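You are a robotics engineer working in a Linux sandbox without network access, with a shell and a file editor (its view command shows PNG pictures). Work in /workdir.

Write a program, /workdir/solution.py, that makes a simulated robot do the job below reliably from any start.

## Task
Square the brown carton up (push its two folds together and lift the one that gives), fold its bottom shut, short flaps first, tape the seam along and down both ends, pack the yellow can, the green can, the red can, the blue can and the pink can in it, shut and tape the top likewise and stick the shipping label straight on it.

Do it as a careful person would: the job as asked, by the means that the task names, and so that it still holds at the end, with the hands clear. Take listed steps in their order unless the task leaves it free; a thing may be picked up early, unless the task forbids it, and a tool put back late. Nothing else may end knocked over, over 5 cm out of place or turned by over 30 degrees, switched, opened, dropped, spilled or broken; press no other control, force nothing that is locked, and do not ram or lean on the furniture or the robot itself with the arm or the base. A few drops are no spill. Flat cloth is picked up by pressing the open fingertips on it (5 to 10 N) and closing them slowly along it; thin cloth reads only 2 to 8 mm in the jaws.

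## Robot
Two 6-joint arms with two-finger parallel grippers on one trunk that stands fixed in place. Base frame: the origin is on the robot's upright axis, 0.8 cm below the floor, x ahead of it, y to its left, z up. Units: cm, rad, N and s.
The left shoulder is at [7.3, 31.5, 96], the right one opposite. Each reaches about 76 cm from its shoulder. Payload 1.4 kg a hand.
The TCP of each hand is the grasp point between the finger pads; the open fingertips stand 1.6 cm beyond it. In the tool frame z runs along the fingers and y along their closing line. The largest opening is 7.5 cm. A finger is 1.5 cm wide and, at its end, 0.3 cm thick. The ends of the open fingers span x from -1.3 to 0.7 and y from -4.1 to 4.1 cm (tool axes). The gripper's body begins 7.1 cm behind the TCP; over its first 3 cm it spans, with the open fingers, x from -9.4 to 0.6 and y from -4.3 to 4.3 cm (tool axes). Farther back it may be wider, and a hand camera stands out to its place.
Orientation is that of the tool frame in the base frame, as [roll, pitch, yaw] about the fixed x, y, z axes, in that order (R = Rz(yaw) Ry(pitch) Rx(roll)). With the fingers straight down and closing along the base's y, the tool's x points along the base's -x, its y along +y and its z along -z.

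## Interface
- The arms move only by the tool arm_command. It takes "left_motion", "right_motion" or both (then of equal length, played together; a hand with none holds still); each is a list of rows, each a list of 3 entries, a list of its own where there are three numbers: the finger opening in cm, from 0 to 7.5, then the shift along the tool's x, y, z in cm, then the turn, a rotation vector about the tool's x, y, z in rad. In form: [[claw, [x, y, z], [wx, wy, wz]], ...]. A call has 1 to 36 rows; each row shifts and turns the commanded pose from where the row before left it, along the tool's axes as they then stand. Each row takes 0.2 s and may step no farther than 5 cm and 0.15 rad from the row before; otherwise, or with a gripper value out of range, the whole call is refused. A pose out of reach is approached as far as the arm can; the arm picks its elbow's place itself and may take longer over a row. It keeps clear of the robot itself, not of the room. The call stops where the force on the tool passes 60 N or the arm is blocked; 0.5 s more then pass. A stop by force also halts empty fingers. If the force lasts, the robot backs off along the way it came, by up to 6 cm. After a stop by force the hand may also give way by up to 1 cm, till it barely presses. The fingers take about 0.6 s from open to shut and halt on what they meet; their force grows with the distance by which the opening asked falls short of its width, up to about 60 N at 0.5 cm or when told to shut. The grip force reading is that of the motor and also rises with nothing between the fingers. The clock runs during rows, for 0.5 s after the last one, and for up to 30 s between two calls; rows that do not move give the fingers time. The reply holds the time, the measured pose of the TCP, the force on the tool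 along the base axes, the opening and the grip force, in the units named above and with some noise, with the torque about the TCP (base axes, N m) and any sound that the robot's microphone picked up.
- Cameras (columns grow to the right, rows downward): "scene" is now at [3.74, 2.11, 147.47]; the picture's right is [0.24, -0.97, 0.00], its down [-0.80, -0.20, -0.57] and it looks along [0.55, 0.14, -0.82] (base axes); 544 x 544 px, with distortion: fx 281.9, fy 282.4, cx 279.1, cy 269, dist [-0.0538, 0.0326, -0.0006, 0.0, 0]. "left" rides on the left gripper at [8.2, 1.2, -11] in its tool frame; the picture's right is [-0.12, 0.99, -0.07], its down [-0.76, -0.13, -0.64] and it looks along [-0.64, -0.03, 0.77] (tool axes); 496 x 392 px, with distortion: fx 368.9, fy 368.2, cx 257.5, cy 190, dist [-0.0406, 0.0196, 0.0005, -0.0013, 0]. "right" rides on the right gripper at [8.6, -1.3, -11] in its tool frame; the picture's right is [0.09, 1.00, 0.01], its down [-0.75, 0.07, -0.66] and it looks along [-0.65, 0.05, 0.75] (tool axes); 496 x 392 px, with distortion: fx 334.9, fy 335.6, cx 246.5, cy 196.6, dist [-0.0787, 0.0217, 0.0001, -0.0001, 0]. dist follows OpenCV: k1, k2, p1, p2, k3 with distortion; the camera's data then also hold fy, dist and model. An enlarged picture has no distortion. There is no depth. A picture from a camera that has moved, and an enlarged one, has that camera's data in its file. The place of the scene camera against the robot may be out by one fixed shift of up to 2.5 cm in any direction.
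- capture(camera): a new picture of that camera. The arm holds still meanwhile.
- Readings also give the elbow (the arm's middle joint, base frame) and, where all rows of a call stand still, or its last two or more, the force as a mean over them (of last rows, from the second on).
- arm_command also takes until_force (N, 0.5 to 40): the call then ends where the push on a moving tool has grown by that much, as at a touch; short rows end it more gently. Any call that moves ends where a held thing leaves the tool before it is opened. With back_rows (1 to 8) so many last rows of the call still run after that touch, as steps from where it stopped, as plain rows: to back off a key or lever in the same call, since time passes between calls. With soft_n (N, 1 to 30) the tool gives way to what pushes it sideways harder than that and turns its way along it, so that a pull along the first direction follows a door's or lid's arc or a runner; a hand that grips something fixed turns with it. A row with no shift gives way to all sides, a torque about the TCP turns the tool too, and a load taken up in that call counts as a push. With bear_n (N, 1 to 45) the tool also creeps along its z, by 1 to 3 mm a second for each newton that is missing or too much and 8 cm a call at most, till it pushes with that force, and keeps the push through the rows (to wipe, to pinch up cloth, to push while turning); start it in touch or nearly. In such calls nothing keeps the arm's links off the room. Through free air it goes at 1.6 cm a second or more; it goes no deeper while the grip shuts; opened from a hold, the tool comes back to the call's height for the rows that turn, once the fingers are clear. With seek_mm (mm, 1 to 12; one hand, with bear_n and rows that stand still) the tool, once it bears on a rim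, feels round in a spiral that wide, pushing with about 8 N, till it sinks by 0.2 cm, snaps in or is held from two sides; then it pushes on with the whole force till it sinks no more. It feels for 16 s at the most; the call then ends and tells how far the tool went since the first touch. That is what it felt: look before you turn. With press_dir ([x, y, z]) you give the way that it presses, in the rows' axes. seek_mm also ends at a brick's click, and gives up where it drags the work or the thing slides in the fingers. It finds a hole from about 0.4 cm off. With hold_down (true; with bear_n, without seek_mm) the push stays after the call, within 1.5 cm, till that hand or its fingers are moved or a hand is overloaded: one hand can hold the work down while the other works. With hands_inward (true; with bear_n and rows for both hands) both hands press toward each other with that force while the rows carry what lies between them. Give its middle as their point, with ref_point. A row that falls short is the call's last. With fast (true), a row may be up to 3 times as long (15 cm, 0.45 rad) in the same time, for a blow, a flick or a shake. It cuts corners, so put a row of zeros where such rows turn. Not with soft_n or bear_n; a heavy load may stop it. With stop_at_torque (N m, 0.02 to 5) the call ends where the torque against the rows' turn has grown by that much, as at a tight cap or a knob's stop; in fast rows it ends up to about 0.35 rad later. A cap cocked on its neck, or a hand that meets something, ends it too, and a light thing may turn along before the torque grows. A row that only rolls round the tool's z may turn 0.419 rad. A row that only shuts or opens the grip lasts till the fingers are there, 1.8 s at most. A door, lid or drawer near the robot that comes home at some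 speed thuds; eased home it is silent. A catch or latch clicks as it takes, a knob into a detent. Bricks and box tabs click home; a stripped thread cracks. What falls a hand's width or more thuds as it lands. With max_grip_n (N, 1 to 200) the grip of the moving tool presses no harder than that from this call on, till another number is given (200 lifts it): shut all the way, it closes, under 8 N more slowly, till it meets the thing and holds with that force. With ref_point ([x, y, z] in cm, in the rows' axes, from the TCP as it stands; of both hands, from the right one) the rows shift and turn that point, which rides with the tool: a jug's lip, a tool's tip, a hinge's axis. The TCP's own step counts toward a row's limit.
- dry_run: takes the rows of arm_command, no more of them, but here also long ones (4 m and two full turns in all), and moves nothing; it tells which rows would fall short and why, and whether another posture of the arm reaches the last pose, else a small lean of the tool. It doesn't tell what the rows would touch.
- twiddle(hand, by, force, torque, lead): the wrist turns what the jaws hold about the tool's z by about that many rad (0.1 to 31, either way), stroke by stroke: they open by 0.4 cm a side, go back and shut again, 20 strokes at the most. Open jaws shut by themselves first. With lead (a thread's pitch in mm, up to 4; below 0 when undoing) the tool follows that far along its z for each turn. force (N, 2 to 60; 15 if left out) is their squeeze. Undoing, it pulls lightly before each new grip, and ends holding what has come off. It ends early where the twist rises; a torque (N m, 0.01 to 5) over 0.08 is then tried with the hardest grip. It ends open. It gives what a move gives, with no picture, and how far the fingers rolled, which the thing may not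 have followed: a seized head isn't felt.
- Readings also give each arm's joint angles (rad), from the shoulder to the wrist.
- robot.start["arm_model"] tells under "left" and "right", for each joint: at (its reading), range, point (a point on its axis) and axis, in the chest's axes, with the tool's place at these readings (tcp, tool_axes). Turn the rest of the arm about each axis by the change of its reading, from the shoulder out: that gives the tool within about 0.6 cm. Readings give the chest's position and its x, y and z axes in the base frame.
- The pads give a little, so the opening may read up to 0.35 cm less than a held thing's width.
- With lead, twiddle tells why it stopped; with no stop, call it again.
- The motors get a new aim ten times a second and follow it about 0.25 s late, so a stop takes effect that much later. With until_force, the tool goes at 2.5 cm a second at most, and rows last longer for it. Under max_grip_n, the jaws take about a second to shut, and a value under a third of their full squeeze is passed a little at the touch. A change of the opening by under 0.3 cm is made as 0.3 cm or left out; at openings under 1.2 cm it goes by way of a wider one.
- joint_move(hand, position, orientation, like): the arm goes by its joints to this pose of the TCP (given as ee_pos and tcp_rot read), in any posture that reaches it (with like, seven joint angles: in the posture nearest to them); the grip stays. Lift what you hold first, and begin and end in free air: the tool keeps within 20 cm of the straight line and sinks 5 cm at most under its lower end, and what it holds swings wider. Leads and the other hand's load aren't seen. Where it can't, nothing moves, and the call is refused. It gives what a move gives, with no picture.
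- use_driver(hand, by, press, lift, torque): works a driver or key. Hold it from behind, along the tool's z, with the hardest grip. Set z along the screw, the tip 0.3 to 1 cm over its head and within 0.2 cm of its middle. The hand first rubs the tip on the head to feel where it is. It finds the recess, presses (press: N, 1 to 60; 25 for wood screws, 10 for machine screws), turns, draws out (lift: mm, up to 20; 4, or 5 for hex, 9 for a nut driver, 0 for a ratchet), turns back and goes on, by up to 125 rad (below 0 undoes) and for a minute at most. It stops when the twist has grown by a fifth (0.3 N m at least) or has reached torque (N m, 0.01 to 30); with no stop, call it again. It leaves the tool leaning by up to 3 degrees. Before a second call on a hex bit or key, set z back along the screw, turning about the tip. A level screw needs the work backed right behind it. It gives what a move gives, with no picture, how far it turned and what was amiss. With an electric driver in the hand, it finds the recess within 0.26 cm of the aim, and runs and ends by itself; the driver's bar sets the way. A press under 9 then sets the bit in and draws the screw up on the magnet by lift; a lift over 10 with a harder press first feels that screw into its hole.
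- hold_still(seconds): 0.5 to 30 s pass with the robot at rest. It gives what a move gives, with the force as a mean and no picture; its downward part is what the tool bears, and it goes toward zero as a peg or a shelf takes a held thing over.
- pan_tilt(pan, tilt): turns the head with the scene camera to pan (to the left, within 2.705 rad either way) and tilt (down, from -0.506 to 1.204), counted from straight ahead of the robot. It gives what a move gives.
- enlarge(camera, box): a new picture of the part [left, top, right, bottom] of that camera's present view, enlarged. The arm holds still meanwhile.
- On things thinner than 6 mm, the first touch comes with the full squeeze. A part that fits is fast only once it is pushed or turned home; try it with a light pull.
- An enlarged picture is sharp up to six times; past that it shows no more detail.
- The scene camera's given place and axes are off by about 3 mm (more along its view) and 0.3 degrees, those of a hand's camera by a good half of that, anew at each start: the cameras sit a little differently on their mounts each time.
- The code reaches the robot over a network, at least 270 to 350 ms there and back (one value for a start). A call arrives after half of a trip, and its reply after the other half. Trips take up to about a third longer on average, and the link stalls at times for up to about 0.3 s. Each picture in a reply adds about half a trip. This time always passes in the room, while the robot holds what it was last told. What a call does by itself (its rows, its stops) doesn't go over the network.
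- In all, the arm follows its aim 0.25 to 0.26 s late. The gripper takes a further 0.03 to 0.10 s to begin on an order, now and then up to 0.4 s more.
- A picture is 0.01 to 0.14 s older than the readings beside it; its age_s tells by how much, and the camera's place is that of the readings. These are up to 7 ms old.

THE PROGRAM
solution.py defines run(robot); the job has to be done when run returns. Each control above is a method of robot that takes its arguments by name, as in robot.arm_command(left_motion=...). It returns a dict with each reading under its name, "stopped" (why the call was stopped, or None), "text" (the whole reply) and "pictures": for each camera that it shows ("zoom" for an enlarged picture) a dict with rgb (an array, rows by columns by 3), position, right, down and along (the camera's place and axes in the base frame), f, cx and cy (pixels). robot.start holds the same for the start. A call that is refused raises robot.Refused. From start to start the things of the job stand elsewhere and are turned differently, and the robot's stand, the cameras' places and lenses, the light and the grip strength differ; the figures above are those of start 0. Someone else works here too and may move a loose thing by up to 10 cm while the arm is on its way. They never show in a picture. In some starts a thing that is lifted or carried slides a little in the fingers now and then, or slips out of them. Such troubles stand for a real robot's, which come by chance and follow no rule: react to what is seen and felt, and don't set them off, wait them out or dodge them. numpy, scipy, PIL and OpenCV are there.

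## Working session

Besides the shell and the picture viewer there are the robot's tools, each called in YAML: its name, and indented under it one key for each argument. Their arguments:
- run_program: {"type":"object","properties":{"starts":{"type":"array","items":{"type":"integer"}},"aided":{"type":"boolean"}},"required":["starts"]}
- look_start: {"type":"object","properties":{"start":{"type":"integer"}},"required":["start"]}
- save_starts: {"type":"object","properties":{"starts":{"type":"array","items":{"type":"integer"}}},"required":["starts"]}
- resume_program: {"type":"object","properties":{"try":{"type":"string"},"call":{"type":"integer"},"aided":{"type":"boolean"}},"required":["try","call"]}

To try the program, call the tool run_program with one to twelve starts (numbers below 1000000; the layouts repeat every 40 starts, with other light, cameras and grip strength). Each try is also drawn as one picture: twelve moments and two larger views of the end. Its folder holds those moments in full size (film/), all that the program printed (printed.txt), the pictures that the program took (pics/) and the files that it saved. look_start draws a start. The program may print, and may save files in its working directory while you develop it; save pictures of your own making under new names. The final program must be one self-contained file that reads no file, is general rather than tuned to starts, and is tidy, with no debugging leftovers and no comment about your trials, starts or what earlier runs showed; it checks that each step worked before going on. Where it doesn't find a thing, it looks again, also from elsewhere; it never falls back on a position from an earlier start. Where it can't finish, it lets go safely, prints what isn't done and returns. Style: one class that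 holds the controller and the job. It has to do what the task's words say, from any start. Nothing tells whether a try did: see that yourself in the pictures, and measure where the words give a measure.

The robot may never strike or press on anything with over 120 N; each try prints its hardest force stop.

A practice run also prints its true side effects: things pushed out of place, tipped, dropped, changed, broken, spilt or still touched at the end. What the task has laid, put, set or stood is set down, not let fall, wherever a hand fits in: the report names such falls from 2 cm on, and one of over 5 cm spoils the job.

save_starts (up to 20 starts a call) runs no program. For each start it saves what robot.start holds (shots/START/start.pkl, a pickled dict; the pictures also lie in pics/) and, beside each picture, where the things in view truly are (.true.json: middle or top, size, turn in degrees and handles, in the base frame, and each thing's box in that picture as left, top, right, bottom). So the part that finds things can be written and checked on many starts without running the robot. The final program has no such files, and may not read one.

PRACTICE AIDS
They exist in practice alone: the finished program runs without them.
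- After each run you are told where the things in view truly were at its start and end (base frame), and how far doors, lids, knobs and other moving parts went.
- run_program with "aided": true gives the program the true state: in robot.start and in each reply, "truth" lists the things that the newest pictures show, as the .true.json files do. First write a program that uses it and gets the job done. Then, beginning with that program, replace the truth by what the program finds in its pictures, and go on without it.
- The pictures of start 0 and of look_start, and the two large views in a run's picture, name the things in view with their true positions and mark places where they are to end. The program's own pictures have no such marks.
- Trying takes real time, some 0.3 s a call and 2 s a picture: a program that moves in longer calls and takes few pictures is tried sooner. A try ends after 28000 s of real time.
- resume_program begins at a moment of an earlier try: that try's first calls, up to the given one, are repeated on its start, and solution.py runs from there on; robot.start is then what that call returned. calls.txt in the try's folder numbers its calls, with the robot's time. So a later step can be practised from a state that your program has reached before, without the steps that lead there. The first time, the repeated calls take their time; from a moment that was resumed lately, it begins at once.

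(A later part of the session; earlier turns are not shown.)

```bash
cd /workdir && ls exp tools && cat exp/e38.py
```

```text
exp:
e01.py
e02.py
e03.py
e04.py
e05.py
e06.py
e07.py
e08.py
e09.py
e10.py
e11.py
e12.py
e13.py
e14.py
e15.py
e16.py
e17.py
e18.py
e19.py
e20.py
e21.py
e22.py
e23.py
e24.py
e25.py
e26.py
e27.py
e28.py
e29.py
e30.py
e31.py
e32.py
e33.py
e34.py
e35.py
e36.py
e37.py
e38.py
inc1.py

tools:
fake.py
fitballs.py
last.sh
layouts.py
mk.py
mont.py
off.py
#include exp/inc1.py
def run(robot):
    s=Base(robot,STATE); z0=s.z0; c,ex,a=rim(s); s.c,s.ex=c,ex; M=c; ey=np.cross(Z,ex); R=('right',)
    G=rot(Z,rad(-100)); g=V(33.6,-42,76.3); grip=GRIP; Rg=RG
    s.travel('right',g+G@grip+10*Z,G@Rg,5); s.go(right=(g+G@grip,G@Rg),v=2); s.go(right=(None,None,0),hold=3)
    s.load['right']=(4.5,Rg.T@(V(2,-0.5,0)-grip)); s.point['right']=Rg.T@(ROLLER-grip); s.carried={'right':gun_balls()}; del s.world['gun']
    s.go(right=(g+G@grip+15*Z,None),v=1.5)
    H=lambda z,w,f=0:flap(c-6.5*ex+w/2*ey+z*Z,ey,-ex,90,0,f,w,0,0.3)
    s.go(left=[H(8,7.5),H(8,7.5),H(8,7.5),H(3.6,7.5),H(2,6.3,4),H(1,5.7,8),H(0,5.5,24)],v=1)
    s.world['carton']=(c-9.3*Z,np.c_[ex,ey,Z],V(11,8,9.5))
    G=lambda x,z,l,fx=0,fz=0:gunpose(c+x*ex+z*Z+0.6*ey,ex,l)+(0,fx*ex+fz*Z)
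    def pull(W,**kw):
        L=s.aim['left']; return s.go(right=[G(*w) for w in W],left=[L[:3]+(V(0,0,L[3][2])-ex*(w[3] if len(w)>3 else 0),) for w in W],**kw)
    s.travel('right',*G(14.5,2,12)[:2]); s.go(right=[G(14,-6.5,8),G(12.2,-6.5,8)],v=1.5); s.save()
    pull([(11.5,-6.5,8,-5)],v=0.5,hold=2); s.show('press')
    pull([(11.5,-5,8,-5,1),(11.5,-0.5,14,-5,1)],v=0.4); s.show('up'); s.snap('up',M+6*ex,12)
    pull([(11.5,0.7,14,-4,1),(11.2,1.5,14,-2.5,0),(10.5,1.6,14,-1.5,-2),(9.8,1.4,12,-1,-5)],v=0.3); s.show('over'); s.snap('edge',M+6*ex,12)
    pull([(6,1.4,5,-1,-6)],v=0.5)
    L=s.aim['left']; H2=lambda z,f=0:flap(c-2*ex+6.3*ey+z*Z,ey,-ex,90,0,f,0,28,0.2)
    s.go(left=[L[:3],(L[0]+3*Z-ex,None),(H2(3)[0]-4*ex+ey,H2(3)[1]),H2(3),H2(0),H2(0,20)],v=1.5); s.show('hold2'); s.snap('hold2',M,16); s.save()
    pull([(0,1.4,20,-1,-6),(-10,1.4,42,-1,-6)],v=0.6); s.show('top'); s.snap('end',M,16); s.save()
    pull([(-11.3,1.3,45,-1,-3),(-12.2,0.5,47,-0.5,-1.5),(-12.2,-0.7,47,0.5,-1.5),(-11.8,-1.2,47,4,-1.5),(-11.8,-6.5,47,4,-1.5)],v=0.4); s.show('down'); s.snap('down',M-5*ex,16); s.cap('left'); s.save()
    for w in ((-12.8,-7,40),(-13.3,-8,30),(-13.5,-9,20),(-13.5,-10,10)):
        r=pull([w],v=0.7); s.show('cut',R)
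        if 'snap' in r['text']: break
    pull([(-16,-7.5,30),(-16,4,30)],v=1); s.travel('right',g+rot(Z,rad(-100))@grip+15*Z,rot(Z,rad(-100))@Rg); s.go(left=[H2(0),H2(6)]); s.snap('off',M-5*ex,16); s.cap('left'); s.save()
```

```bash
cd /workdir && cat lib0.py && cat exp/inc1.py && cat tools/mk.py
```

```text
import numpy as np, cv2, pickle, base64, json
from scipy.spatial.transform import Rotation
np.set_printoptions(precision=2,suppress=True,linewidth=170)
SIDE={'left':-1.0,'right':1.0}
HANDS=('left','right')
LO=np.array([-2.583,-1.536,0.035,-1.536,0.035,-2.059]); HI=np.array([3.019,2.059,3.054,1.536,3.107,2.059])
X,Y,Z=np.eye(3); KP=np.array([80,80,80,10,10,10.])
def V(*a): return np.array(a,float)
def unit(v):
    v=np.asarray(v,float); return v/np.linalg.norm(v)
def rot(axis,a): return Rotation.from_rotvec(unit(axis)*a).as_matrix()
def rvec(R): return Rotation.from_matrix(R).as_rotvec()
def rmat(v): return Rotation.from_rotvec(v).as_matrix()
rad=np.radians; deg=np.degrees
def frame(z,x=None,y=None):
    z=unit(z)
    if x is not None:
        x=unit(x-z*(z@x)); return np.c_[x,np.cross(z,x),z]
    y=unit(y-z*(z@y)); return np.c_[np.cross(y,z),y,z]
def fk(h,q,links=False):
    s=SIDE[h]; R=rot(Z,s*q[0]); p0=V(6,-30*s,96)+R@V(2,0,0)
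    R=R@rot(Y,q[1]); p1=p0+R@V(0,0,26.4)
    R=R@rot(Y,q[2]); p2=p1+R@V(-6,0,24.5)
    R=R@rot(Y,q[3]); p3=p2+R@V(0,0,7.4)
    R=R@rot(X,s*(q[4]-np.pi/2))@rot(Z,s*q[5]); p=p3+R@V(4.4,0,16.63)
    if links: return p,R,[p0,p1,p2,p3]
    return p,R
def ik(h,p,R):
    """joint angles and margin (rad) to the nearest limit; negative when out of reach"""
    s=SIDE[h]; w=p-R@V(4.4,0,16.63)-V(6,-30*s,96)
    a=np.arctan2(w[1],w[0]); ca,sa=np.cos(a),np.sin(a)
    M=np.array([[ca,sa,0],[-sa,ca,0],[0,0,1]])@R
    b=np.arcsin(np.clip(-M[1,2],-1,1)); pitch=np.arctan2(M[0,2],M[2,2]); roll=np.arctan2(M[1,0],M[1,1])
    if pitch<-0.5: pitch+=2*np.pi
    r=np.hypot(w[0],w[1])-2-7.4*np.sin(pitch); z=w[2]-7.4*np.cos(pitch)
    l1,l2=26.4,25.224; d=np.hypot(r,z); c=(d*d-l1*l1-l2*l2)/(2*l1*l2)
    e=np.arccos(np.clip(c,-1,1)); q1=np.arctan2(r,z)-np.arctan2(l2*np.sin(e),l1+l2*np.cos(e)); q2=e+0.2402
    q=V(s*a,q1,q2,pitch-q1-q2,np.pi/2+s*b,s*roll)
    return q,min((q-LO).min(),(HI-q).min(),(l1+l2-d)/10)
def jac(h,q,point=None):
    s=SIDE[h]; p,R,L=fk(h,q,True); point=p if point is None else point; A=rot(Z,s*q[0]); y=A@Y
    ax=[s*Z,y,y,y,s*(A@rot(Y,q[1]+q[2]+q[3])@X),s*R[:,2]]; o=[V(6,-30*s,96),L[0],L[1],L[2],L[3],L[3]]
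    return np.array([np.r_[np.cross(a,point-b)/100,a] for a,b in zip(ax,o)]).T
def project(c,P):
    d=np.asarray(P,float)-c['position']; w=d@c['along']; x=d@c['right']/w; y=d@c['down']/w
    k1,k2,p1,p2,k3=c.get('dist',[0]*5); r2=x*x+y*y; g=1+r2*(k1+r2*(k2+r2*k3))
    return np.stack([c['cx']+c['f']*(x*g+2*p1*x*y+p2*(r2+2*x*x)),c['cy']+c.get('fy',c['f'])*(y*g+p1*(r2+2*y*y)+2*p2*x*y)],-1)
def rays(c,uv):
    uv=np.asarray(uv,float); K=np.array([[c['f'],0,c['cx']],[0,c.get('fy',c['f']),c['cy']],[0,0,1]])
    n=cv2.undistortPoints(uv.reshape(-1,1,2),K,np.array(c.get('dist',[0]*5),float)).reshape(uv.shape)
    return n[...,:1]*np.array(c['right'])+n[...,1:]*np.array(c['down'])+np.array(c['along'])
def on_plane(c,uv,z):
    d=rays(c,uv); return np.array(c['position'])+d*((z-c['position'][2])/d[...,2:])
def rectify(c,o,ex,ey,w,h,res):
    j,i=np.meshgrid(np.arange(int(w*res)),np.arange(int(h*res)))
    uv=project(c,o+j[...,None]/res*ex+i[...,None]/res*ey).astype(np.float32)
    return cv2.remap(c['rgb'],uv[...,0],uv[...,1],cv2.INTER_LINEAR)
def turns(axis,a):
    c,s=np.cos(a),np.sin(a); M=np.zeros((len(a),3,3)); i,j=(axis+1)%3,(axis+2)%3
    M[:,axis,axis]=1; M[:,i,i]=M[:,j,j]=c; M[:,j,i]=s; M[:,i,j]=-s; return M
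def hand_balls(w):
    b=[(-4.4,0,-13,3.5),(-4.4,0,-17,4.5),(8.4,0,-11,2.8),(3.5,0,-11.5,1.6)]
    for g in (-1,1): b+=[(-0.3,g*(w/2+0.1),0.8,0.9),(-1,g*(w/2+0.2),-1.5,1.5),(-1.8,g*(w/2+0.4),-4.3,2.3),(-5,g*(w/2+0.6),-6,2),(-1.7,g*2,-9,2.9),(-7,g*2,-9,2.9)]
    return np.array(b)
def arm_balls(h,Q,balls):
    s=SIDE[h]; R=turns(2,s*Q[:,0]); p0=V(6,-30*s,96)+R@V(2,0,0)
    R=R@turns(1,Q[:,1]); p1=p0+R@V(0,0,26.4); R=R@turns(1,Q[:,2]); fore=[p1+R@V(-6,0,z) for z in (4,9,14,19,24.5)]
    R=R@turns(1,Q[:,3]); p3=fore[-1]+R@V(0,0,7.4); motor=p3+R@V(-6.7,0,0); R=R@turns(0,s*(Q[:,4]-np.pi/2))@turns(2,s*Q[:,5]); p=p3+R@V(4.4,0,16.63)
    return np.concatenate([np.stack([p1]+fore+[motor],1),p[:,None]+np.einsum('nij,kj->nki',R,balls[:,:3])],1),np.r_[5,4,3.5,3.5,3.5,4.5,4.7,balls[:,3]]
def box_gap(P,box):
    c,R,half=box; d=np.abs((P-c)@R)-half
    return np.linalg.norm(np.maximum(d,0),axis=-1)+np.minimum(d.max(-1),0)
BODY=[(V(0,0,81.5),np.eye(3),V(16.2,45,3)),(V(5,30,90),np.eye(3),V(5,5,8)),(V(5,-30,90),np.eye(3),V(5,5,8)),(V(-5,0,115),np.eye(3),V(4,4,35)),(V(2,0,150),np.eye(3),V(7,7,7))]
class Base:
    world={}; carried={}
    def balls(s,h,w=None): return np.r_[hand_balls(s.aim[h][2] if w is None else w),s.carried.get(h,np.zeros((0,4)))]
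    def gaps(s,h,Q,w=None,skip=()):
        P,r=arm_balls(h,np.atleast_2d(Q),s.balls(h,w)); o=HANDS[h=='left']; O,ro=arm_balls(o,s.q[o][None],s.balls(o))
        g=(np.linalg.norm(P[:,:,None]-O[0],axis=-1)-ro).min(-1)-1
        for b in BODY+[b for k,b in s.world.items() if k not in skip]: g=np.minimum(g,box_gap(P,b))
        return (g-r).min(1)
    def route(s,h,a,b,w):
        rng=np.random.default_rng(0); W=V(45,45,35,22,17,9); ga,gb=s.gaps(h,[a,b],w)
        dist=lambda u,v:np.linalg.norm((u-v)*W,axis=-1)
        def free(u,v):
            Q=np.linspace(u,v,int(dist(u,v)/2)+2)
            return (s.gaps(h,Q,w)>np.minimum(2.5,np.minimum(ga-0.2+0.15*dist(Q,a),gb-0.2+0.15*dist(Q,b)))).all()
        if free(a,b): return [a,b]
        trees=[[[a]],[[b]]]; best=None
        for i in range(1500):
            q=np.clip(a+(b-a)*rng.uniform(-0.1,1.1)+rng.normal(size=6)*rng.uniform(2,12+i/40)/W,LO+0.1,HI-0.1); q[2]=max(q[2],0.5)
            if s.gaps(h,q,w)[0]<2.5: continue
            got=[]
            for t in trees:
                for path in [t[0]]+sorted(t[1:],key=lambda p:dist(p[-1],q))[:1]:
                    if free(path[-1],q): t.append(path+[q]); got.append(t[-1]); break
            if len(got)==2:
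                path=np.array(got[0]+got[1][-2::-1]); cost=dist(path[1:],path[:-1]).sum()
                if best is None or cost<best[0]: best=(cost,path)
            if best and i>80: return best[1]
        raise RuntimeError(f'no route {h} {ga} {gb}')
    def travel(s,h,p,R,w=None,F=None):
        w=s.aim[h][2] if w is None else w; q,m=ik(h,p,R)
        if m<0: s.log('UNREACHABLE travel',h,p,q,m)
        way=s.route(h,s.q[h],np.clip(q,LO,HI),max(w,s.aim[h][2])); rows=[]
        for a,b in zip(way,way[1:]):
            n=2
            while True:
                P=[fk(h,q) for q in np.linspace(a,b,n)]
                if all(np.linalg.norm(v[0]-u[0])<4.3 and np.linalg.norm(rvec(u[1].T@v[1]))<0.13 for u,v in zip(P,P[1:])): break
                n+=1+n//8
            rows+=[(p,R,w,0*Z) for p,R in P[1:]]
        rows[:len(rows)//2]=[(p,R,s.aim[h][2],F) for p,R,_,F in rows[:len(rows)//2]]
        return s.play({h:rows})
    def __init__(s,robot,state=None):
        s.robot=robot; s.r=dict(robot.start); s.n=0
        s.cmd={}; s.q={}; s.lead={}; s.aim={h:(0,0,7.5) for h in HANDS}; s.load={h:(0,0*Z) for h in HANDS}; s.point={h:1.6*Z for h in HANDS}
        if not state:
            for h in HANDS: s.sync(h)
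        s.scene=None
        if 'scene' in s.r.get('pictures',{}): s.scene={k:v for k,v in s.r['pictures']['scene'].items() if k!='rgb'}
        if state: s.__dict__.update(state)
    def log(s,*a):
        with open('log.txt','a') as f: print(f'[{s.n}]',*a,file=f)
    def save(s,tag=''):
        pickle.dump({k:v for k,v in s.__dict__.items() if k not in('robot','r')}|{'r':{k:v for k,v in s.r.items() if k!='pictures'}},open(f'state_{s.n}.pkl','wb')); s.log('CHECKPOINT',tag)
    def call(s,name,**kw):
        s.n+=1
        r=getattr(s.robot,name)(**kw); s.r.update(r)
        if r.get('stopped'): s.log('STOP',r['stopped'])
        for l in r['text'].split('\n'):
            if l and not l.startswith(('t:','left_','right_','chest','head','left joints','right joints','stopped','taken','stops so far')) and 'times; it has' not in l: s.log('TEXT',l)
        if r.get('truth') and r.get('pictures'): json.dump(r['truth'],open(f'truth_{s.n:03d}.json','w'))
        s.short='out of reach' in r['text']
        for k,c in r.get('pictures',{}).items():
            cv2.imwrite(f'p{s.n:03d}{k[0]}.jpg',c['rgb'][...,::-1],[1,95]); pickle.dump(({a:b for a,b in c.items() if a!='rgb'},{h:s.pose(h) for h in HANDS}),open(f'p{s.n:03d}{k[0]}.pkl','wb'))
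        return r
    def pose(s,h): return V(*s.r[h+'_ee_pos']),Rotation.from_euler('xyz',s.r[h+'_tcp_rot']).as_matrix()
    def joints(s,h): return np.delete(s.r[h+'_joint angles'],2)
    def force(s,h): return V(*s.r[h+'_ft_force'])
    def felt(s,h):
        """force that the tool's working point exerts, from the give of the joints"""
        p,R=s.pose(h); q=ik(h,p,R)[0]; W=1/V(0.4,1.2,0.8,0.1,0.1,0.1); J=jac(h,q,p+R@s.point[h])[:3]
        return s.aim[h][3]+np.linalg.lstsq(J.T*W[:,None],KP*(s.q[h]-q)*W,rcond=None)[0]
    def slip(s,h):
        p,R=s.pose(h); return p+R@s.point[h]-s.aim[h][0]-s.aim[h][1]@s.point[h]
    def show(s,tag='',hands=HANDS):
        for h in hands:
            p,R=s.pose(h); c,C=s.aim[h][:2]
            s.log(tag,h[0],'p',p.round(1),'err',(p-c).round(1),'felt',s.felt(h).round(1),'op',s.r[h+'_opening'],round(s.r[h+'_gripper_force']))
    def lead_pose(s,h,p,R,F):
        q,m=ik(h,p,R)
        if m<0: s.log('UNREACHABLE',h,p,q,m)
        q=np.clip(q,LO,HI); w=p-R@V(4.4,0,16.63)
        lag=V(4.5,0.39*np.hypot(w[0]-6,w[1]+30*SIDE[h]),10,8,7,7)/1000
        s.lead[h]=np.clip(s.lead[h]+2*(q-s.q[h]),-lag,lag); s.q[h]=q
        wt,com=s.load[h]; J=jac(h,q)
        wrench=np.r_[F+wt*Z,(np.cross(R@s.point[h],F)+np.cross(R@com,wt*Z))/100]
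        return fk(h,np.clip(q+s.lead[h]+J.T@wrench/KP,np.maximum(LO+0.02,V(-9,-9,0.3,-9,-9,-9)),HI-0.02))
    def play(s,paths,**kw):
        """paths: hand -> list of (p,R,claw,F)"""
        n=max(len(v) for v in paths.values())
        paths={h:v+[v[-1]]*(n-len(v)) for h,v in paths.items()}; rows={h:[] for h in paths}
        for i in range(n):
            nxt={h:s.lead_pose(h,v[i][0],v[i][1],v[i][3]) for h,v in paths.items()}
            k=int(max(max(np.linalg.norm(p-s.cmd[h][0])/4.9,np.linalg.norm(rvec(s.cmd[h][1].T@R))/0.148) for h,(p,R) in nxt.items()))+1
            for h,(p,R) in nxt.items():
                p0,R0=s.cmd[h]; w=rvec(R0.T@R)/k
                for j in range(k): rows[h].append([float(paths[h][i][2]),((R0@rmat(w*j)).T@(p-p0)/k).tolist(),w.tolist()])
                s.cmd[h]=(p,R); s.aim[h]=paths[h][i]
        n=len(rows[h]); parts=-(-n//36); size=-(-n//parts)
        for i in range(0,n,size):
            r=s.call('arm_command',**{h+'_motion':v[i:i+size] for h,v in rows.items()},**kw)
            if s.short: raise RuntimeError('short')
            if r['stopped']:
                for h in paths: s.sync(h)
                return r
        return r
    def sync(s,h,pose=None):
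        p,R=pose or s.pose(h); s.cmd[h]=(p,R); s.aim[h]=(p,R,s.aim[h][2],0*Z); s.q[h]=ik(h,p,R)[0]; s.lead[h]=np.zeros(6)
    def fill(s,cur,t):
        t=tuple(t)+(None,)*(4-len(t))
        return (cur[0] if t[0] is None else np.asarray(t[0],float),cur[1] if t[1] is None else t[1],cur[2] if t[2] is None else t[2],0*Z if t[3] is None else t[3])
    def go(s,left=None,right=None,v=3.0,w=0.12,hold=0,**kw):
        """each: list of (p,R[,claw[,F]]) waypoints or one"""
        W={h:(t if isinstance(t,list) else [t]) for h,t in (('left',left),('right',right)) if t is not None}
        m=max(len(t) for t in W.values()); cur={h:s.aim[h] for h in W}; paths={h:[] for h in W}
        for k in range(m):
            nxt={h:s.fill(cur[h],t[min(k,len(t)-1)]) for h,t in W.items()}
            n=max(1,*[int(np.ceil(max(np.linalg.norm(nxt[h][0]-cur[h][0])/v,np.linalg.norm(rvec(cur[h][1].T@nxt[h][1]))/w,np.linalg.norm(nxt[h][3]-cur[h][3])/3)-1e-6)) for h in W])
            for h in W:
                a,b=cur[h],nxt[h]; o=rvec(a[1].T@b[1])
                paths[h]+=[(a[0]+(b[0]-a[0])*t,a[1]@rmat(o*t),b[2],a[3]+(b[3]-a[3])*t) for t in np.arange(1,n+1)/n]
            cur=nxt
        for h in W: paths[h]+=[paths[h][-1]]*hold
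        return s.play(paths,**kw)
    def goj(s,left=None,right=None,v=4.0,w=0.12,**kw):
        T={h:s.fill(s.aim[h],t) for h,t in (('left',left),('right',right)) if t is not None}
        Q={h:(s.q[h],ik(h,t[0],t[1])[0]) for h,t in T.items()}; n=2
        while True:
            paths={h:[fk(h,a+(b-a)*t) for t in np.arange(n+1)/n] for h,(a,b) in Q.items()}
            if all(np.linalg.norm(b[0]-a[0])<v and np.linalg.norm(rvec(a[1].T@b[1]))<w for P in paths.values() for a,b in zip(P,P[1:])): break
            n+=2
        return s.play({h:[(p,R,T[h][2],0*Z) for p,R in P[1:]] for h,P in paths.items()},**kw)
    def jm(s,h,p,R):
        r=s.call('joint_move',hand=h,position=[float(a) for a in p],orientation=Rotation.from_matrix(R).as_euler('xyz').tolist())
        s.sync(h,None if r['stopped'] else (np.asarray(p,float),R))
        return r
    def view_pose(s,h,target,d,dist,off=0.25):
        """tool pose whose camera sees target along d from dist, a little above the picture's middle"""
        cp=V(8.4,0,-11); ca=rot(Y,off)@V(-0.645,0,0.76); best=None; d=unit(d)
        for a in np.arange(0,6.28,0.1):
            R=rot(d,a)@frame(d,x=V(0.3,0.9,0.1))@frame(ca,y=Y).T; p=target-d*dist-R@cp; m=ik(h,p,R)[1]
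            low=min((p+R@v)[2] for v in (V(0,0,2),V(-9,5,-7),V(-9,-5,-7),cp))
            m=min(m,(low-target[2]-2)/10)
            if best is None or m>best[0]: best=(m,p,R)
        s.log('view margin',best[0]); return best[1:]
    def cap(s,cam='scene'):
        c=s.call('capture',camera=cam)['pictures'][cam]
        if cam=='scene': s.scene={k:v for k,v in c.items() if k!='rgb'}
        return c
    def zoom(s,P,half):
        u=project(s.scene,P); r=half*s.scene['f']/((np.asarray(P)-s.scene['position'])@s.scene['along'])
        u=np.clip(u,r,544-r)
        return s.call('enlarge',camera='scene',box=[int(u[0]-r),int(u[1]-r),int(u[0]+r),int(u[1]+r)])['pictures']['zoom']
    def snap(s,tag='',P=None,half=26):
        c=s.cap() if P is None else s.zoom(P,half); T=s.truth()
        b=T.get('brown carton'); i=T.get('brown carton inside')
        s.log(tag,{''.join(w[:2] for w in k.split()[2:4]):t['now'] for k,t in T.items() if abs(t.get('now',0))>0.9},b and (b['centre'],b['yaw'],b['tilt']),i and i['top'])
        return c
    def truth(s): return {t['name']:t for t in s.r.get('truth',[])}
DOWN=np.diag([-1.,1,-1])
def side(h,c,ex,th,gap=0,f=0,al=25,w=7.5):
    n=-ex*SIDE[h]; th=rad(th); al=rad(al); u=np.cross(Z,ex)*np.sin(th)+Z*np.cos(th); z=n*np.cos(al)+u*np.sin(al)
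    return c-n*(10.5+1.75+gap)-0.3*u,frame(z,x=n*np.sin(al)-u*np.cos(al)),w,f*n
def both(s,fn,args,j=False,**kw):
    if j: return s.goj(left=fn('left',*args),right=fn('right',*args),**kw)
    return s.go(left=[fn('left',*a) for a in args],right=[fn('right',*a) for a in args],**kw)
def tip(s,c0,e0,c1,e1,t0,t1,z0,f=6):
    M=(c0+c1)/2
    both(s,side,(c0+10*Z,e0,(t0+170)/2,3),j=True)
    both(s,side,[(c0,e0,t0,3)]); both(s,side,[(c0,e0,t0,0),(c0,e0,t0,0,f)],v=1); s.show('squeeze'); s.snap('sq',M)
    a,b=V(*c0[:2],z0+17),V(*c1[:2],z0+17)
    both(s,side,[(a+(b-a)*t,unit(e0+(e1-e0)*t),t0+(t1-t0)*t,0,f) for t in np.linspace(0,1,10)],v=1.5,w=0.1); s.show('turned'); s.snap('turned',M)
    both(s,side,[(c1,e1,t1,0,f),(c1,e1,t1,0,0)],v=0.8); s.snap('down',M)
    both(s,side,[(c1,e1,t1,3),(c1+4*Z,e1,170,5)],v=1.5); s.snap('free',M)
def pinch(h,c,ex,t,beta=0,back=0,w=0,lean=0,up=1.0,gam=18):
    """t: 0 lying, 90 standing"""
    Q=rot(ex,-rad(t)); ea=Q@np.cross(ex,Z); ew=Q@(Z*np.cos(rad(lean))+ex*np.sin(rad(lean))); out=ex*SIDE[h]
    d=ea*np.cos(rad(beta))+np.cross(ew,ea)*SIDE[h]*np.sin(rad(beta))
    R=frame(-d*np.cos(rad(gam))-ew*np.sin(rad(gam)),x=-ew)
    return c+5.55*ea+10.3*out+(6.0+back)*d+up*ew,R,w
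def lpinch(h,c,ex,t,th,back=0,w=0):
    """hold on the far/upper long flap; t: 0 lying, 90 standing; th: pitch of the fingers"""
    ey=np.cross(Z,ex); Q=rot(ex,-rad(t)); z=ey*np.sin(rad(th))+Z*np.cos(rad(th))
    return c-5.55*(Q@ey)+7.4*(Q@Z)-(5.5+back)*z,frame(z,x=ex*SIDE[h]),w
def poke(h,c,ex,ang,r=6.0,tilt=36,y=0,w=0,F=0*Z):
    """fingertip on the outer face of a short flap; c: middle of the rim"""
    out=ex*SIDE[h]; a=rad(ang); z=-out*np.sin(rad(tilt))-Z*np.cos(rad(tilt))
    tip=c+10.3*out+r*(Z*np.cos(a)-out*np.sin(a))+0.4*(out*np.cos(a)+Z*np.sin(a))+y*np.cross(Z,ex)
    return tip-1.6*z,frame(z,x=out),w,F
def spinch(h,c,ex,ang,z=0,w=0):
    out=ex*SIDE[h]; Q=rot(Z,rad(ang-90)*0.5); R=Q@frame(-Z+0.3*np.cross(Z,ex),y=-ex)
    return c+Q.T@out*10.6+(6+z)*Z,R,w
def rim(s):
    T=s.truth(); a=V(*T['brown carton left wall']['centre']); b=V(*T['brown carton right wall']['centre'])
    return (a+b)/2+5.55*Z,unit((b-a)*V(1,1,0)),T['brown carton left wall']['now']
def fork(h,c,ex,ang,r=6.3,f=0,w=4,tilt=20,fwd=0.3):
    """outer finger's pad on the outer face of a short flap; c: middle of the rim"""
    out=ex*SIDE[h]; a=rad(ang); t=rad(tilt); yo=out*np.cos(t)-Z*np.sin(t); z=unit(-out*np.sin(t)-Z*np.cos(t)+fwd*np.cross(Z,ex))
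    tip=c-0.3*Z+10.6*out+r*(Z*np.cos(a)-out*np.sin(a))+0.2*(out*np.cos(a)+Z*np.sin(a))
    return tip-1.6*z-w/2*yo,frame(z,y=-yo*SIDE[h]),w,-f*(out*np.cos(a)+Z*np.sin(a))
def lfork(h,c,ex,ang,r=6.3,f=0,w=4,x=0):
    """left: far long flap, right: near one"""
    out=-np.cross(Z,ex)*SIDE[h]; a=rad(ang); t=rad(np.interp(ang,[0,70],[-15,5]) if h=='left' else 45); yo=out*np.cos(t)-Z*np.sin(t); z=unit(-out*np.sin(t)-Z*np.cos(t)+(0.55 if h=='left' else -0.2)*ex)
    tip=c+7.6*out+r*(Z*np.cos(a)-out*np.sin(a))+0.2*(out*np.cos(a)+Z*np.sin(a))+x*ex
    w=0 if h=='right' else np.interp(ang,[45,90],[w,0])
    return tip-1.6*z-w/2*yo,frame(z,y=yo),w,-f*(out*np.cos(a)+Z*np.sin(a))
def jaw(h,c,ex,lam,u,z,w,gam=20,x=7.3,F=0*Z,outer=False,cam=1):
    """(u,z): place of the inner (or outer) fingertip from the far hinge"""
    ey=np.cross(Z,ex); out=ex*SIDE[h]; l=rad(lam); g=rad(gam); d=-ey*np.sin(l)+Z*np.cos(l); yo=ey*np.cos(l)+Z*np.sin(l); zz=-d*np.cos(g)-out*np.sin(g)
    return c+x*out+(7.6-u)*ey+z*Z+(-w/2 if outer else w/2)*yo-1.6*zz,frame(zz,x=cam*out),w,F
def near(c,ex,ang,t,r=6.0,f=0,x=-6,g=0.35):
    ey=np.cross(Z,ex); a=rad(ang); t=rad(t); z=unit(ey*np.sin(t)-Z*np.cos(t)-g*ex); n=-ey*np.cos(a)+Z*np.sin(a)
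    return c-7.6*ey+r*(Z*np.cos(a)+ey*np.sin(a))+0.3*n+x*ex-1.6*z,frame(z,x=ex),0,-f*n
def far(c,ex,lam,b,r,w,f=2,x=7.3,gam=20):
    b=rad(b); return jaw('left',c,ex,lam,r*np.sin(b)-0.3*np.cos(b),r*np.cos(b)+0.3*np.sin(b),w,gam,x,-f*(np.cross(Z,ex)*np.cos(b)+Z*np.sin(b)),True)
def clear(L,R):
    Q=[arm_balls(h,ik(h,t[0],t[1])[0][None],hand_balls(t[2])) for h,t in zip(HANDS,(L,R))]
    return (np.linalg.norm(Q[0][0][0][:,None]-Q[1][0][0],axis=-1)-Q[0][1][:,None]-Q[1][1]).min().round(1),[round(float(ik(h,t[0],t[1])[1]),2) for h,t in zip(HANDS,(L,R))]
def farp(c,ex,ang,r=6.0,f=0,x=-3,gam=38,lam=0):
    ey=np.cross(Z,ex); a=rad(ang); n=ey*np.cos(a)+Z*np.sin(a)
    return jaw('left',c,ex,lam,r*np.sin(a)-0.5*np.cos(a),r*np.cos(a)+0.5*np.sin(a),0,gam,-x,-f*n)
def hold(c,ex,z,w,f=0,x=-6.5,gam=18):
    return jaw('left',c,ex,0,7.6+w/2,z,w,gam,-x,-f*Z)
def swing(s,P,outs,a0,a1,f0,step=12,r=6.3,fmax=14):
    a={h:a0 for h in P}; f={h:f0 for h in P}
    T=lambda h,a:-(outs[h]*np.cos(rad(a))+Z*np.sin(rad(a)))
    for k in range(16):
        t={h:min(a1,a[h]+step,min(a.values())+step+8) for h in P}
        s.go(**{h:P[h](t[h])[:3]+(f[h]*T(h,t[h]),) for h in P},v=0.6)
        for h in P:
            a[h]=t[h]+deg(s.slip(h)@T(h,t[h])/r); f[h]=np.clip(s.felt(h)@T(h,a[h]),1,fmax)
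        s.log('swing',*[v for h in P for v in (round(a[h]),s.felt(h).round(1))])
        if min(a.values())>a1-6: return True
def flap(hinge,out,cam,ang,r=6.3,f=0,w=4,tilt=20,fwd=0.3):
    """outer finger's tip on the outer face of a flap; cam: way along the hinge that the camera points"""
    a=rad(ang); t=rad(tilt); yo=out*np.cos(t)-Z*np.sin(t); z=unit(-out*np.sin(t)-Z*np.cos(t)-fwd*cam); n=out*np.cos(a)+Z*np.sin(a)
    tip=hinge+r*(Z*np.cos(a)-out*np.sin(a))+0.2*n
    return tip-1.6*z-w/2*yo,frame(z,x=cam),w,-f*n
ROLLER=V(14.15,-5.05,0); GRIP=V(-6.2,-1.6,-0.7); RG=frame(V(0.28,0,-0.96),x=X)
def gunpose(roller,ex,lean,grip=GRIP,Rg=RG):
    """travel is along -ex; lean: how far the handle leans from upright toward the travel"""
    ey=np.cross(Z,ex); G=rot(ey,-rad(lean))@np.c_[-Z,ex,-ey]
    return roller+G@(grip-ROLLER),G@Rg
def gun_balls(grip=GRIP,Rg=RG):
    b=np.array([(-14,-1.6,0,1.6),(-11,-1.6,0,1.6),(13,-4,0,3),(9.5,-3,0,3)]+[(2.9+3*np.cos(a),0.95+3*np.sin(a),0,3) for a in np.arange(6)*1.047])
    return np.c_[(b[:,:3]-grip)@Rg,b[:,3]]
#!/usr/bin/env python3
# mk.py exp/file.py [runs/xxx call]  -> solution.py  (experiment on top of lib0.py)
import sys,base64,glob,re
src=open(sys.argv[1]).read()
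src=re.sub(r'^#include (\S+)$',lambda m:open('/workdir/'+m.group(1)).read(),src,flags=re.M)
st='STATE=None\n'
if len(sys.argv)>2:
    d=glob.glob('/workdir/runs/'+sys.argv[2]+'*')[0]
    st='STATE=pickle.loads(base64.b64decode(%r))\n'%base64.b64encode(open(f'{d}/state_{sys.argv[3]}.pkl','rb').read()).decode(); print(d)
code=open('/workdir/lib0.py').read()+st+src
compile(code,'s','exec'); open('/workdir/solution.py','w').write(code)
```

resume_program:
  try: "053_start18"
  call: 119
  aided: true

```text
start 18: the program ran to its end; ended at 281 s after 30 calls; force stops 0; side effects: order gun is still touched; picture: runs/061_start18/film.png
truly, at the start (base frame, cm): brown carton middle [42.5, 0.7, 73.6], turned -96.0 degrees; yellow can middle [58.5, 15.8, 77.7], turned 12.0 degrees; brown carton inside top [37.6, 1.2, 81.3], turned -96.0 degrees; green can middle [29.7, 30.5, 77.7], turned 168.0 degrees; red can middle [50.8, 28.5, 77.7], turned -164.0 degrees; blue can middle [43.2, 36.8, 77.7], turned 90.0 degrees; pink can middle [58.2, 24.2, 77.7], turned -165.0 degrees; shipping label middle [49.8, -45.8, 80.9], turned -96.0 degrees; red tape gun middle [33.6, -42.0, 76.3], turned -100.0 degrees; label feeder middle [52.3, -46.0, 77.2], turned -96.0 degrees; brown carton right bottom flap middle [31.7, -16.3, 73.9], turned to -0.0 degrees (shut 90.0, open 0.0); brown carton right wall middle [40.7, -17.2, 73.9], turned to 2.0 degrees (shut 90.0, open 0.0); brown carton back bottom flap middle [31.6, -13.2, 74.5], turned to 0.0 degrees (shut 90.0, open 0.0); brown carton back wall middle [41.0, -14.2, 74.5], turned to 178.0 degrees (shut 90.0, open 0.0); brown carton right top flap middle [49.6, -18.1, 73.9], turned to -0.0 degrees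 (shut 90.0, open 0.0); brown carton back top flap middle [50.3, -15.2, 74.5], turned to 0.0 degrees (shut 90.0, open 0.0)
truly, at the end (base frame, cm): brown carton middle [28.9, 3.8, 86.6], turned -69.0 degrees; yellow can middle [60.0, 16.8, 77.7], turned 11.0 degrees; brown carton inside top [36.0, 6.5, 91.5], turned -69.0 degrees; green can middle [29.7, 30.5, 77.7], turned 168.0 degrees; red can middle [50.8, 28.5, 77.7], turned -164.0 degrees; blue can middle [43.2, 36.8, 77.7], turned 90.0 degrees; pink can middle [58.2, 24.2, 77.7], turned -165.0 degrees; shipping label middle [49.8, -45.8, 80.9], turned -96.0 degrees; brown carton back bottom flap middle [40.6, 7.5, 94.4], turned to 53.5 degrees (shut 90.0, open 0.0); red tape gun middle [33.3, -42.3, 91.0], turned -102.0 degrees; brown carton right bottom flap middle [38.8, -0.2, 91.2], turned to 98.3 degrees (shut 90.0, open 0.0); brown carton front bottom flap middle [30.5, 4.4, 95.5], turned to 27.5 degrees (shut 90.0, open 0.0); brown carton left bottom flap middle [33.5, 12.6, 91.3], turned to 97.6 degrees (shut 90.0, open 0.0); brown carton back wall middle [43.4, 8.6, 86.6], turned to 92.6 degrees (shut 90.0, open 0.0); brown carton right wall middle [40.0, -3.8, 86.6], turned to 87.4 degrees (shut 90.0, open 0.0); brown carton left wall middle [32.4, 16.2, 86.6], turned to 87.4 degrees (shut 90.0, open 0.0)
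truly, parts that move: brown carton right bottom flap turns from 90 (shut) to 0 (open) degrees: -0 at the start, -0 to 103.8 on the way, 98.3 at the end; brown carton right wall turns from 90 (shut) to 0 (open) degrees: 2 at the start, 2 to 87.5 on the way, 87.4 at the end; brown carton back bottom flap turns from 90 (shut) to 0 (open) degrees: 0 at the start, 0 to 90.7 on the way, 53.5 at the end; brown carton back wall turns from 90 (shut) to 0 (open) degrees: 178 at the start, 92.5 to 178 on the way, 92.6 at the end; brown carton right top flap turns from 90 (shut) to 0 (open) degrees: -0 at the start, -0 to -0 on the way, 0 at the end; brown carton back top flap turns from 90 (shut) to 0 (open) degrees: 0 at the start, -0.5 to 14.6 on the way, 1.5 at the end; brown carton front bottom flap turns from 90 (shut) to 0 (open) degrees: 52.7 at the start, 9.8 to 90.4 on the way, 27.5 at the end; brown carton left bottom flap turns from 90 (shut) to 0 (open) degrees: 92.7 at the start, 92.7 to 101.2 on the way, 97.6 at the end
```

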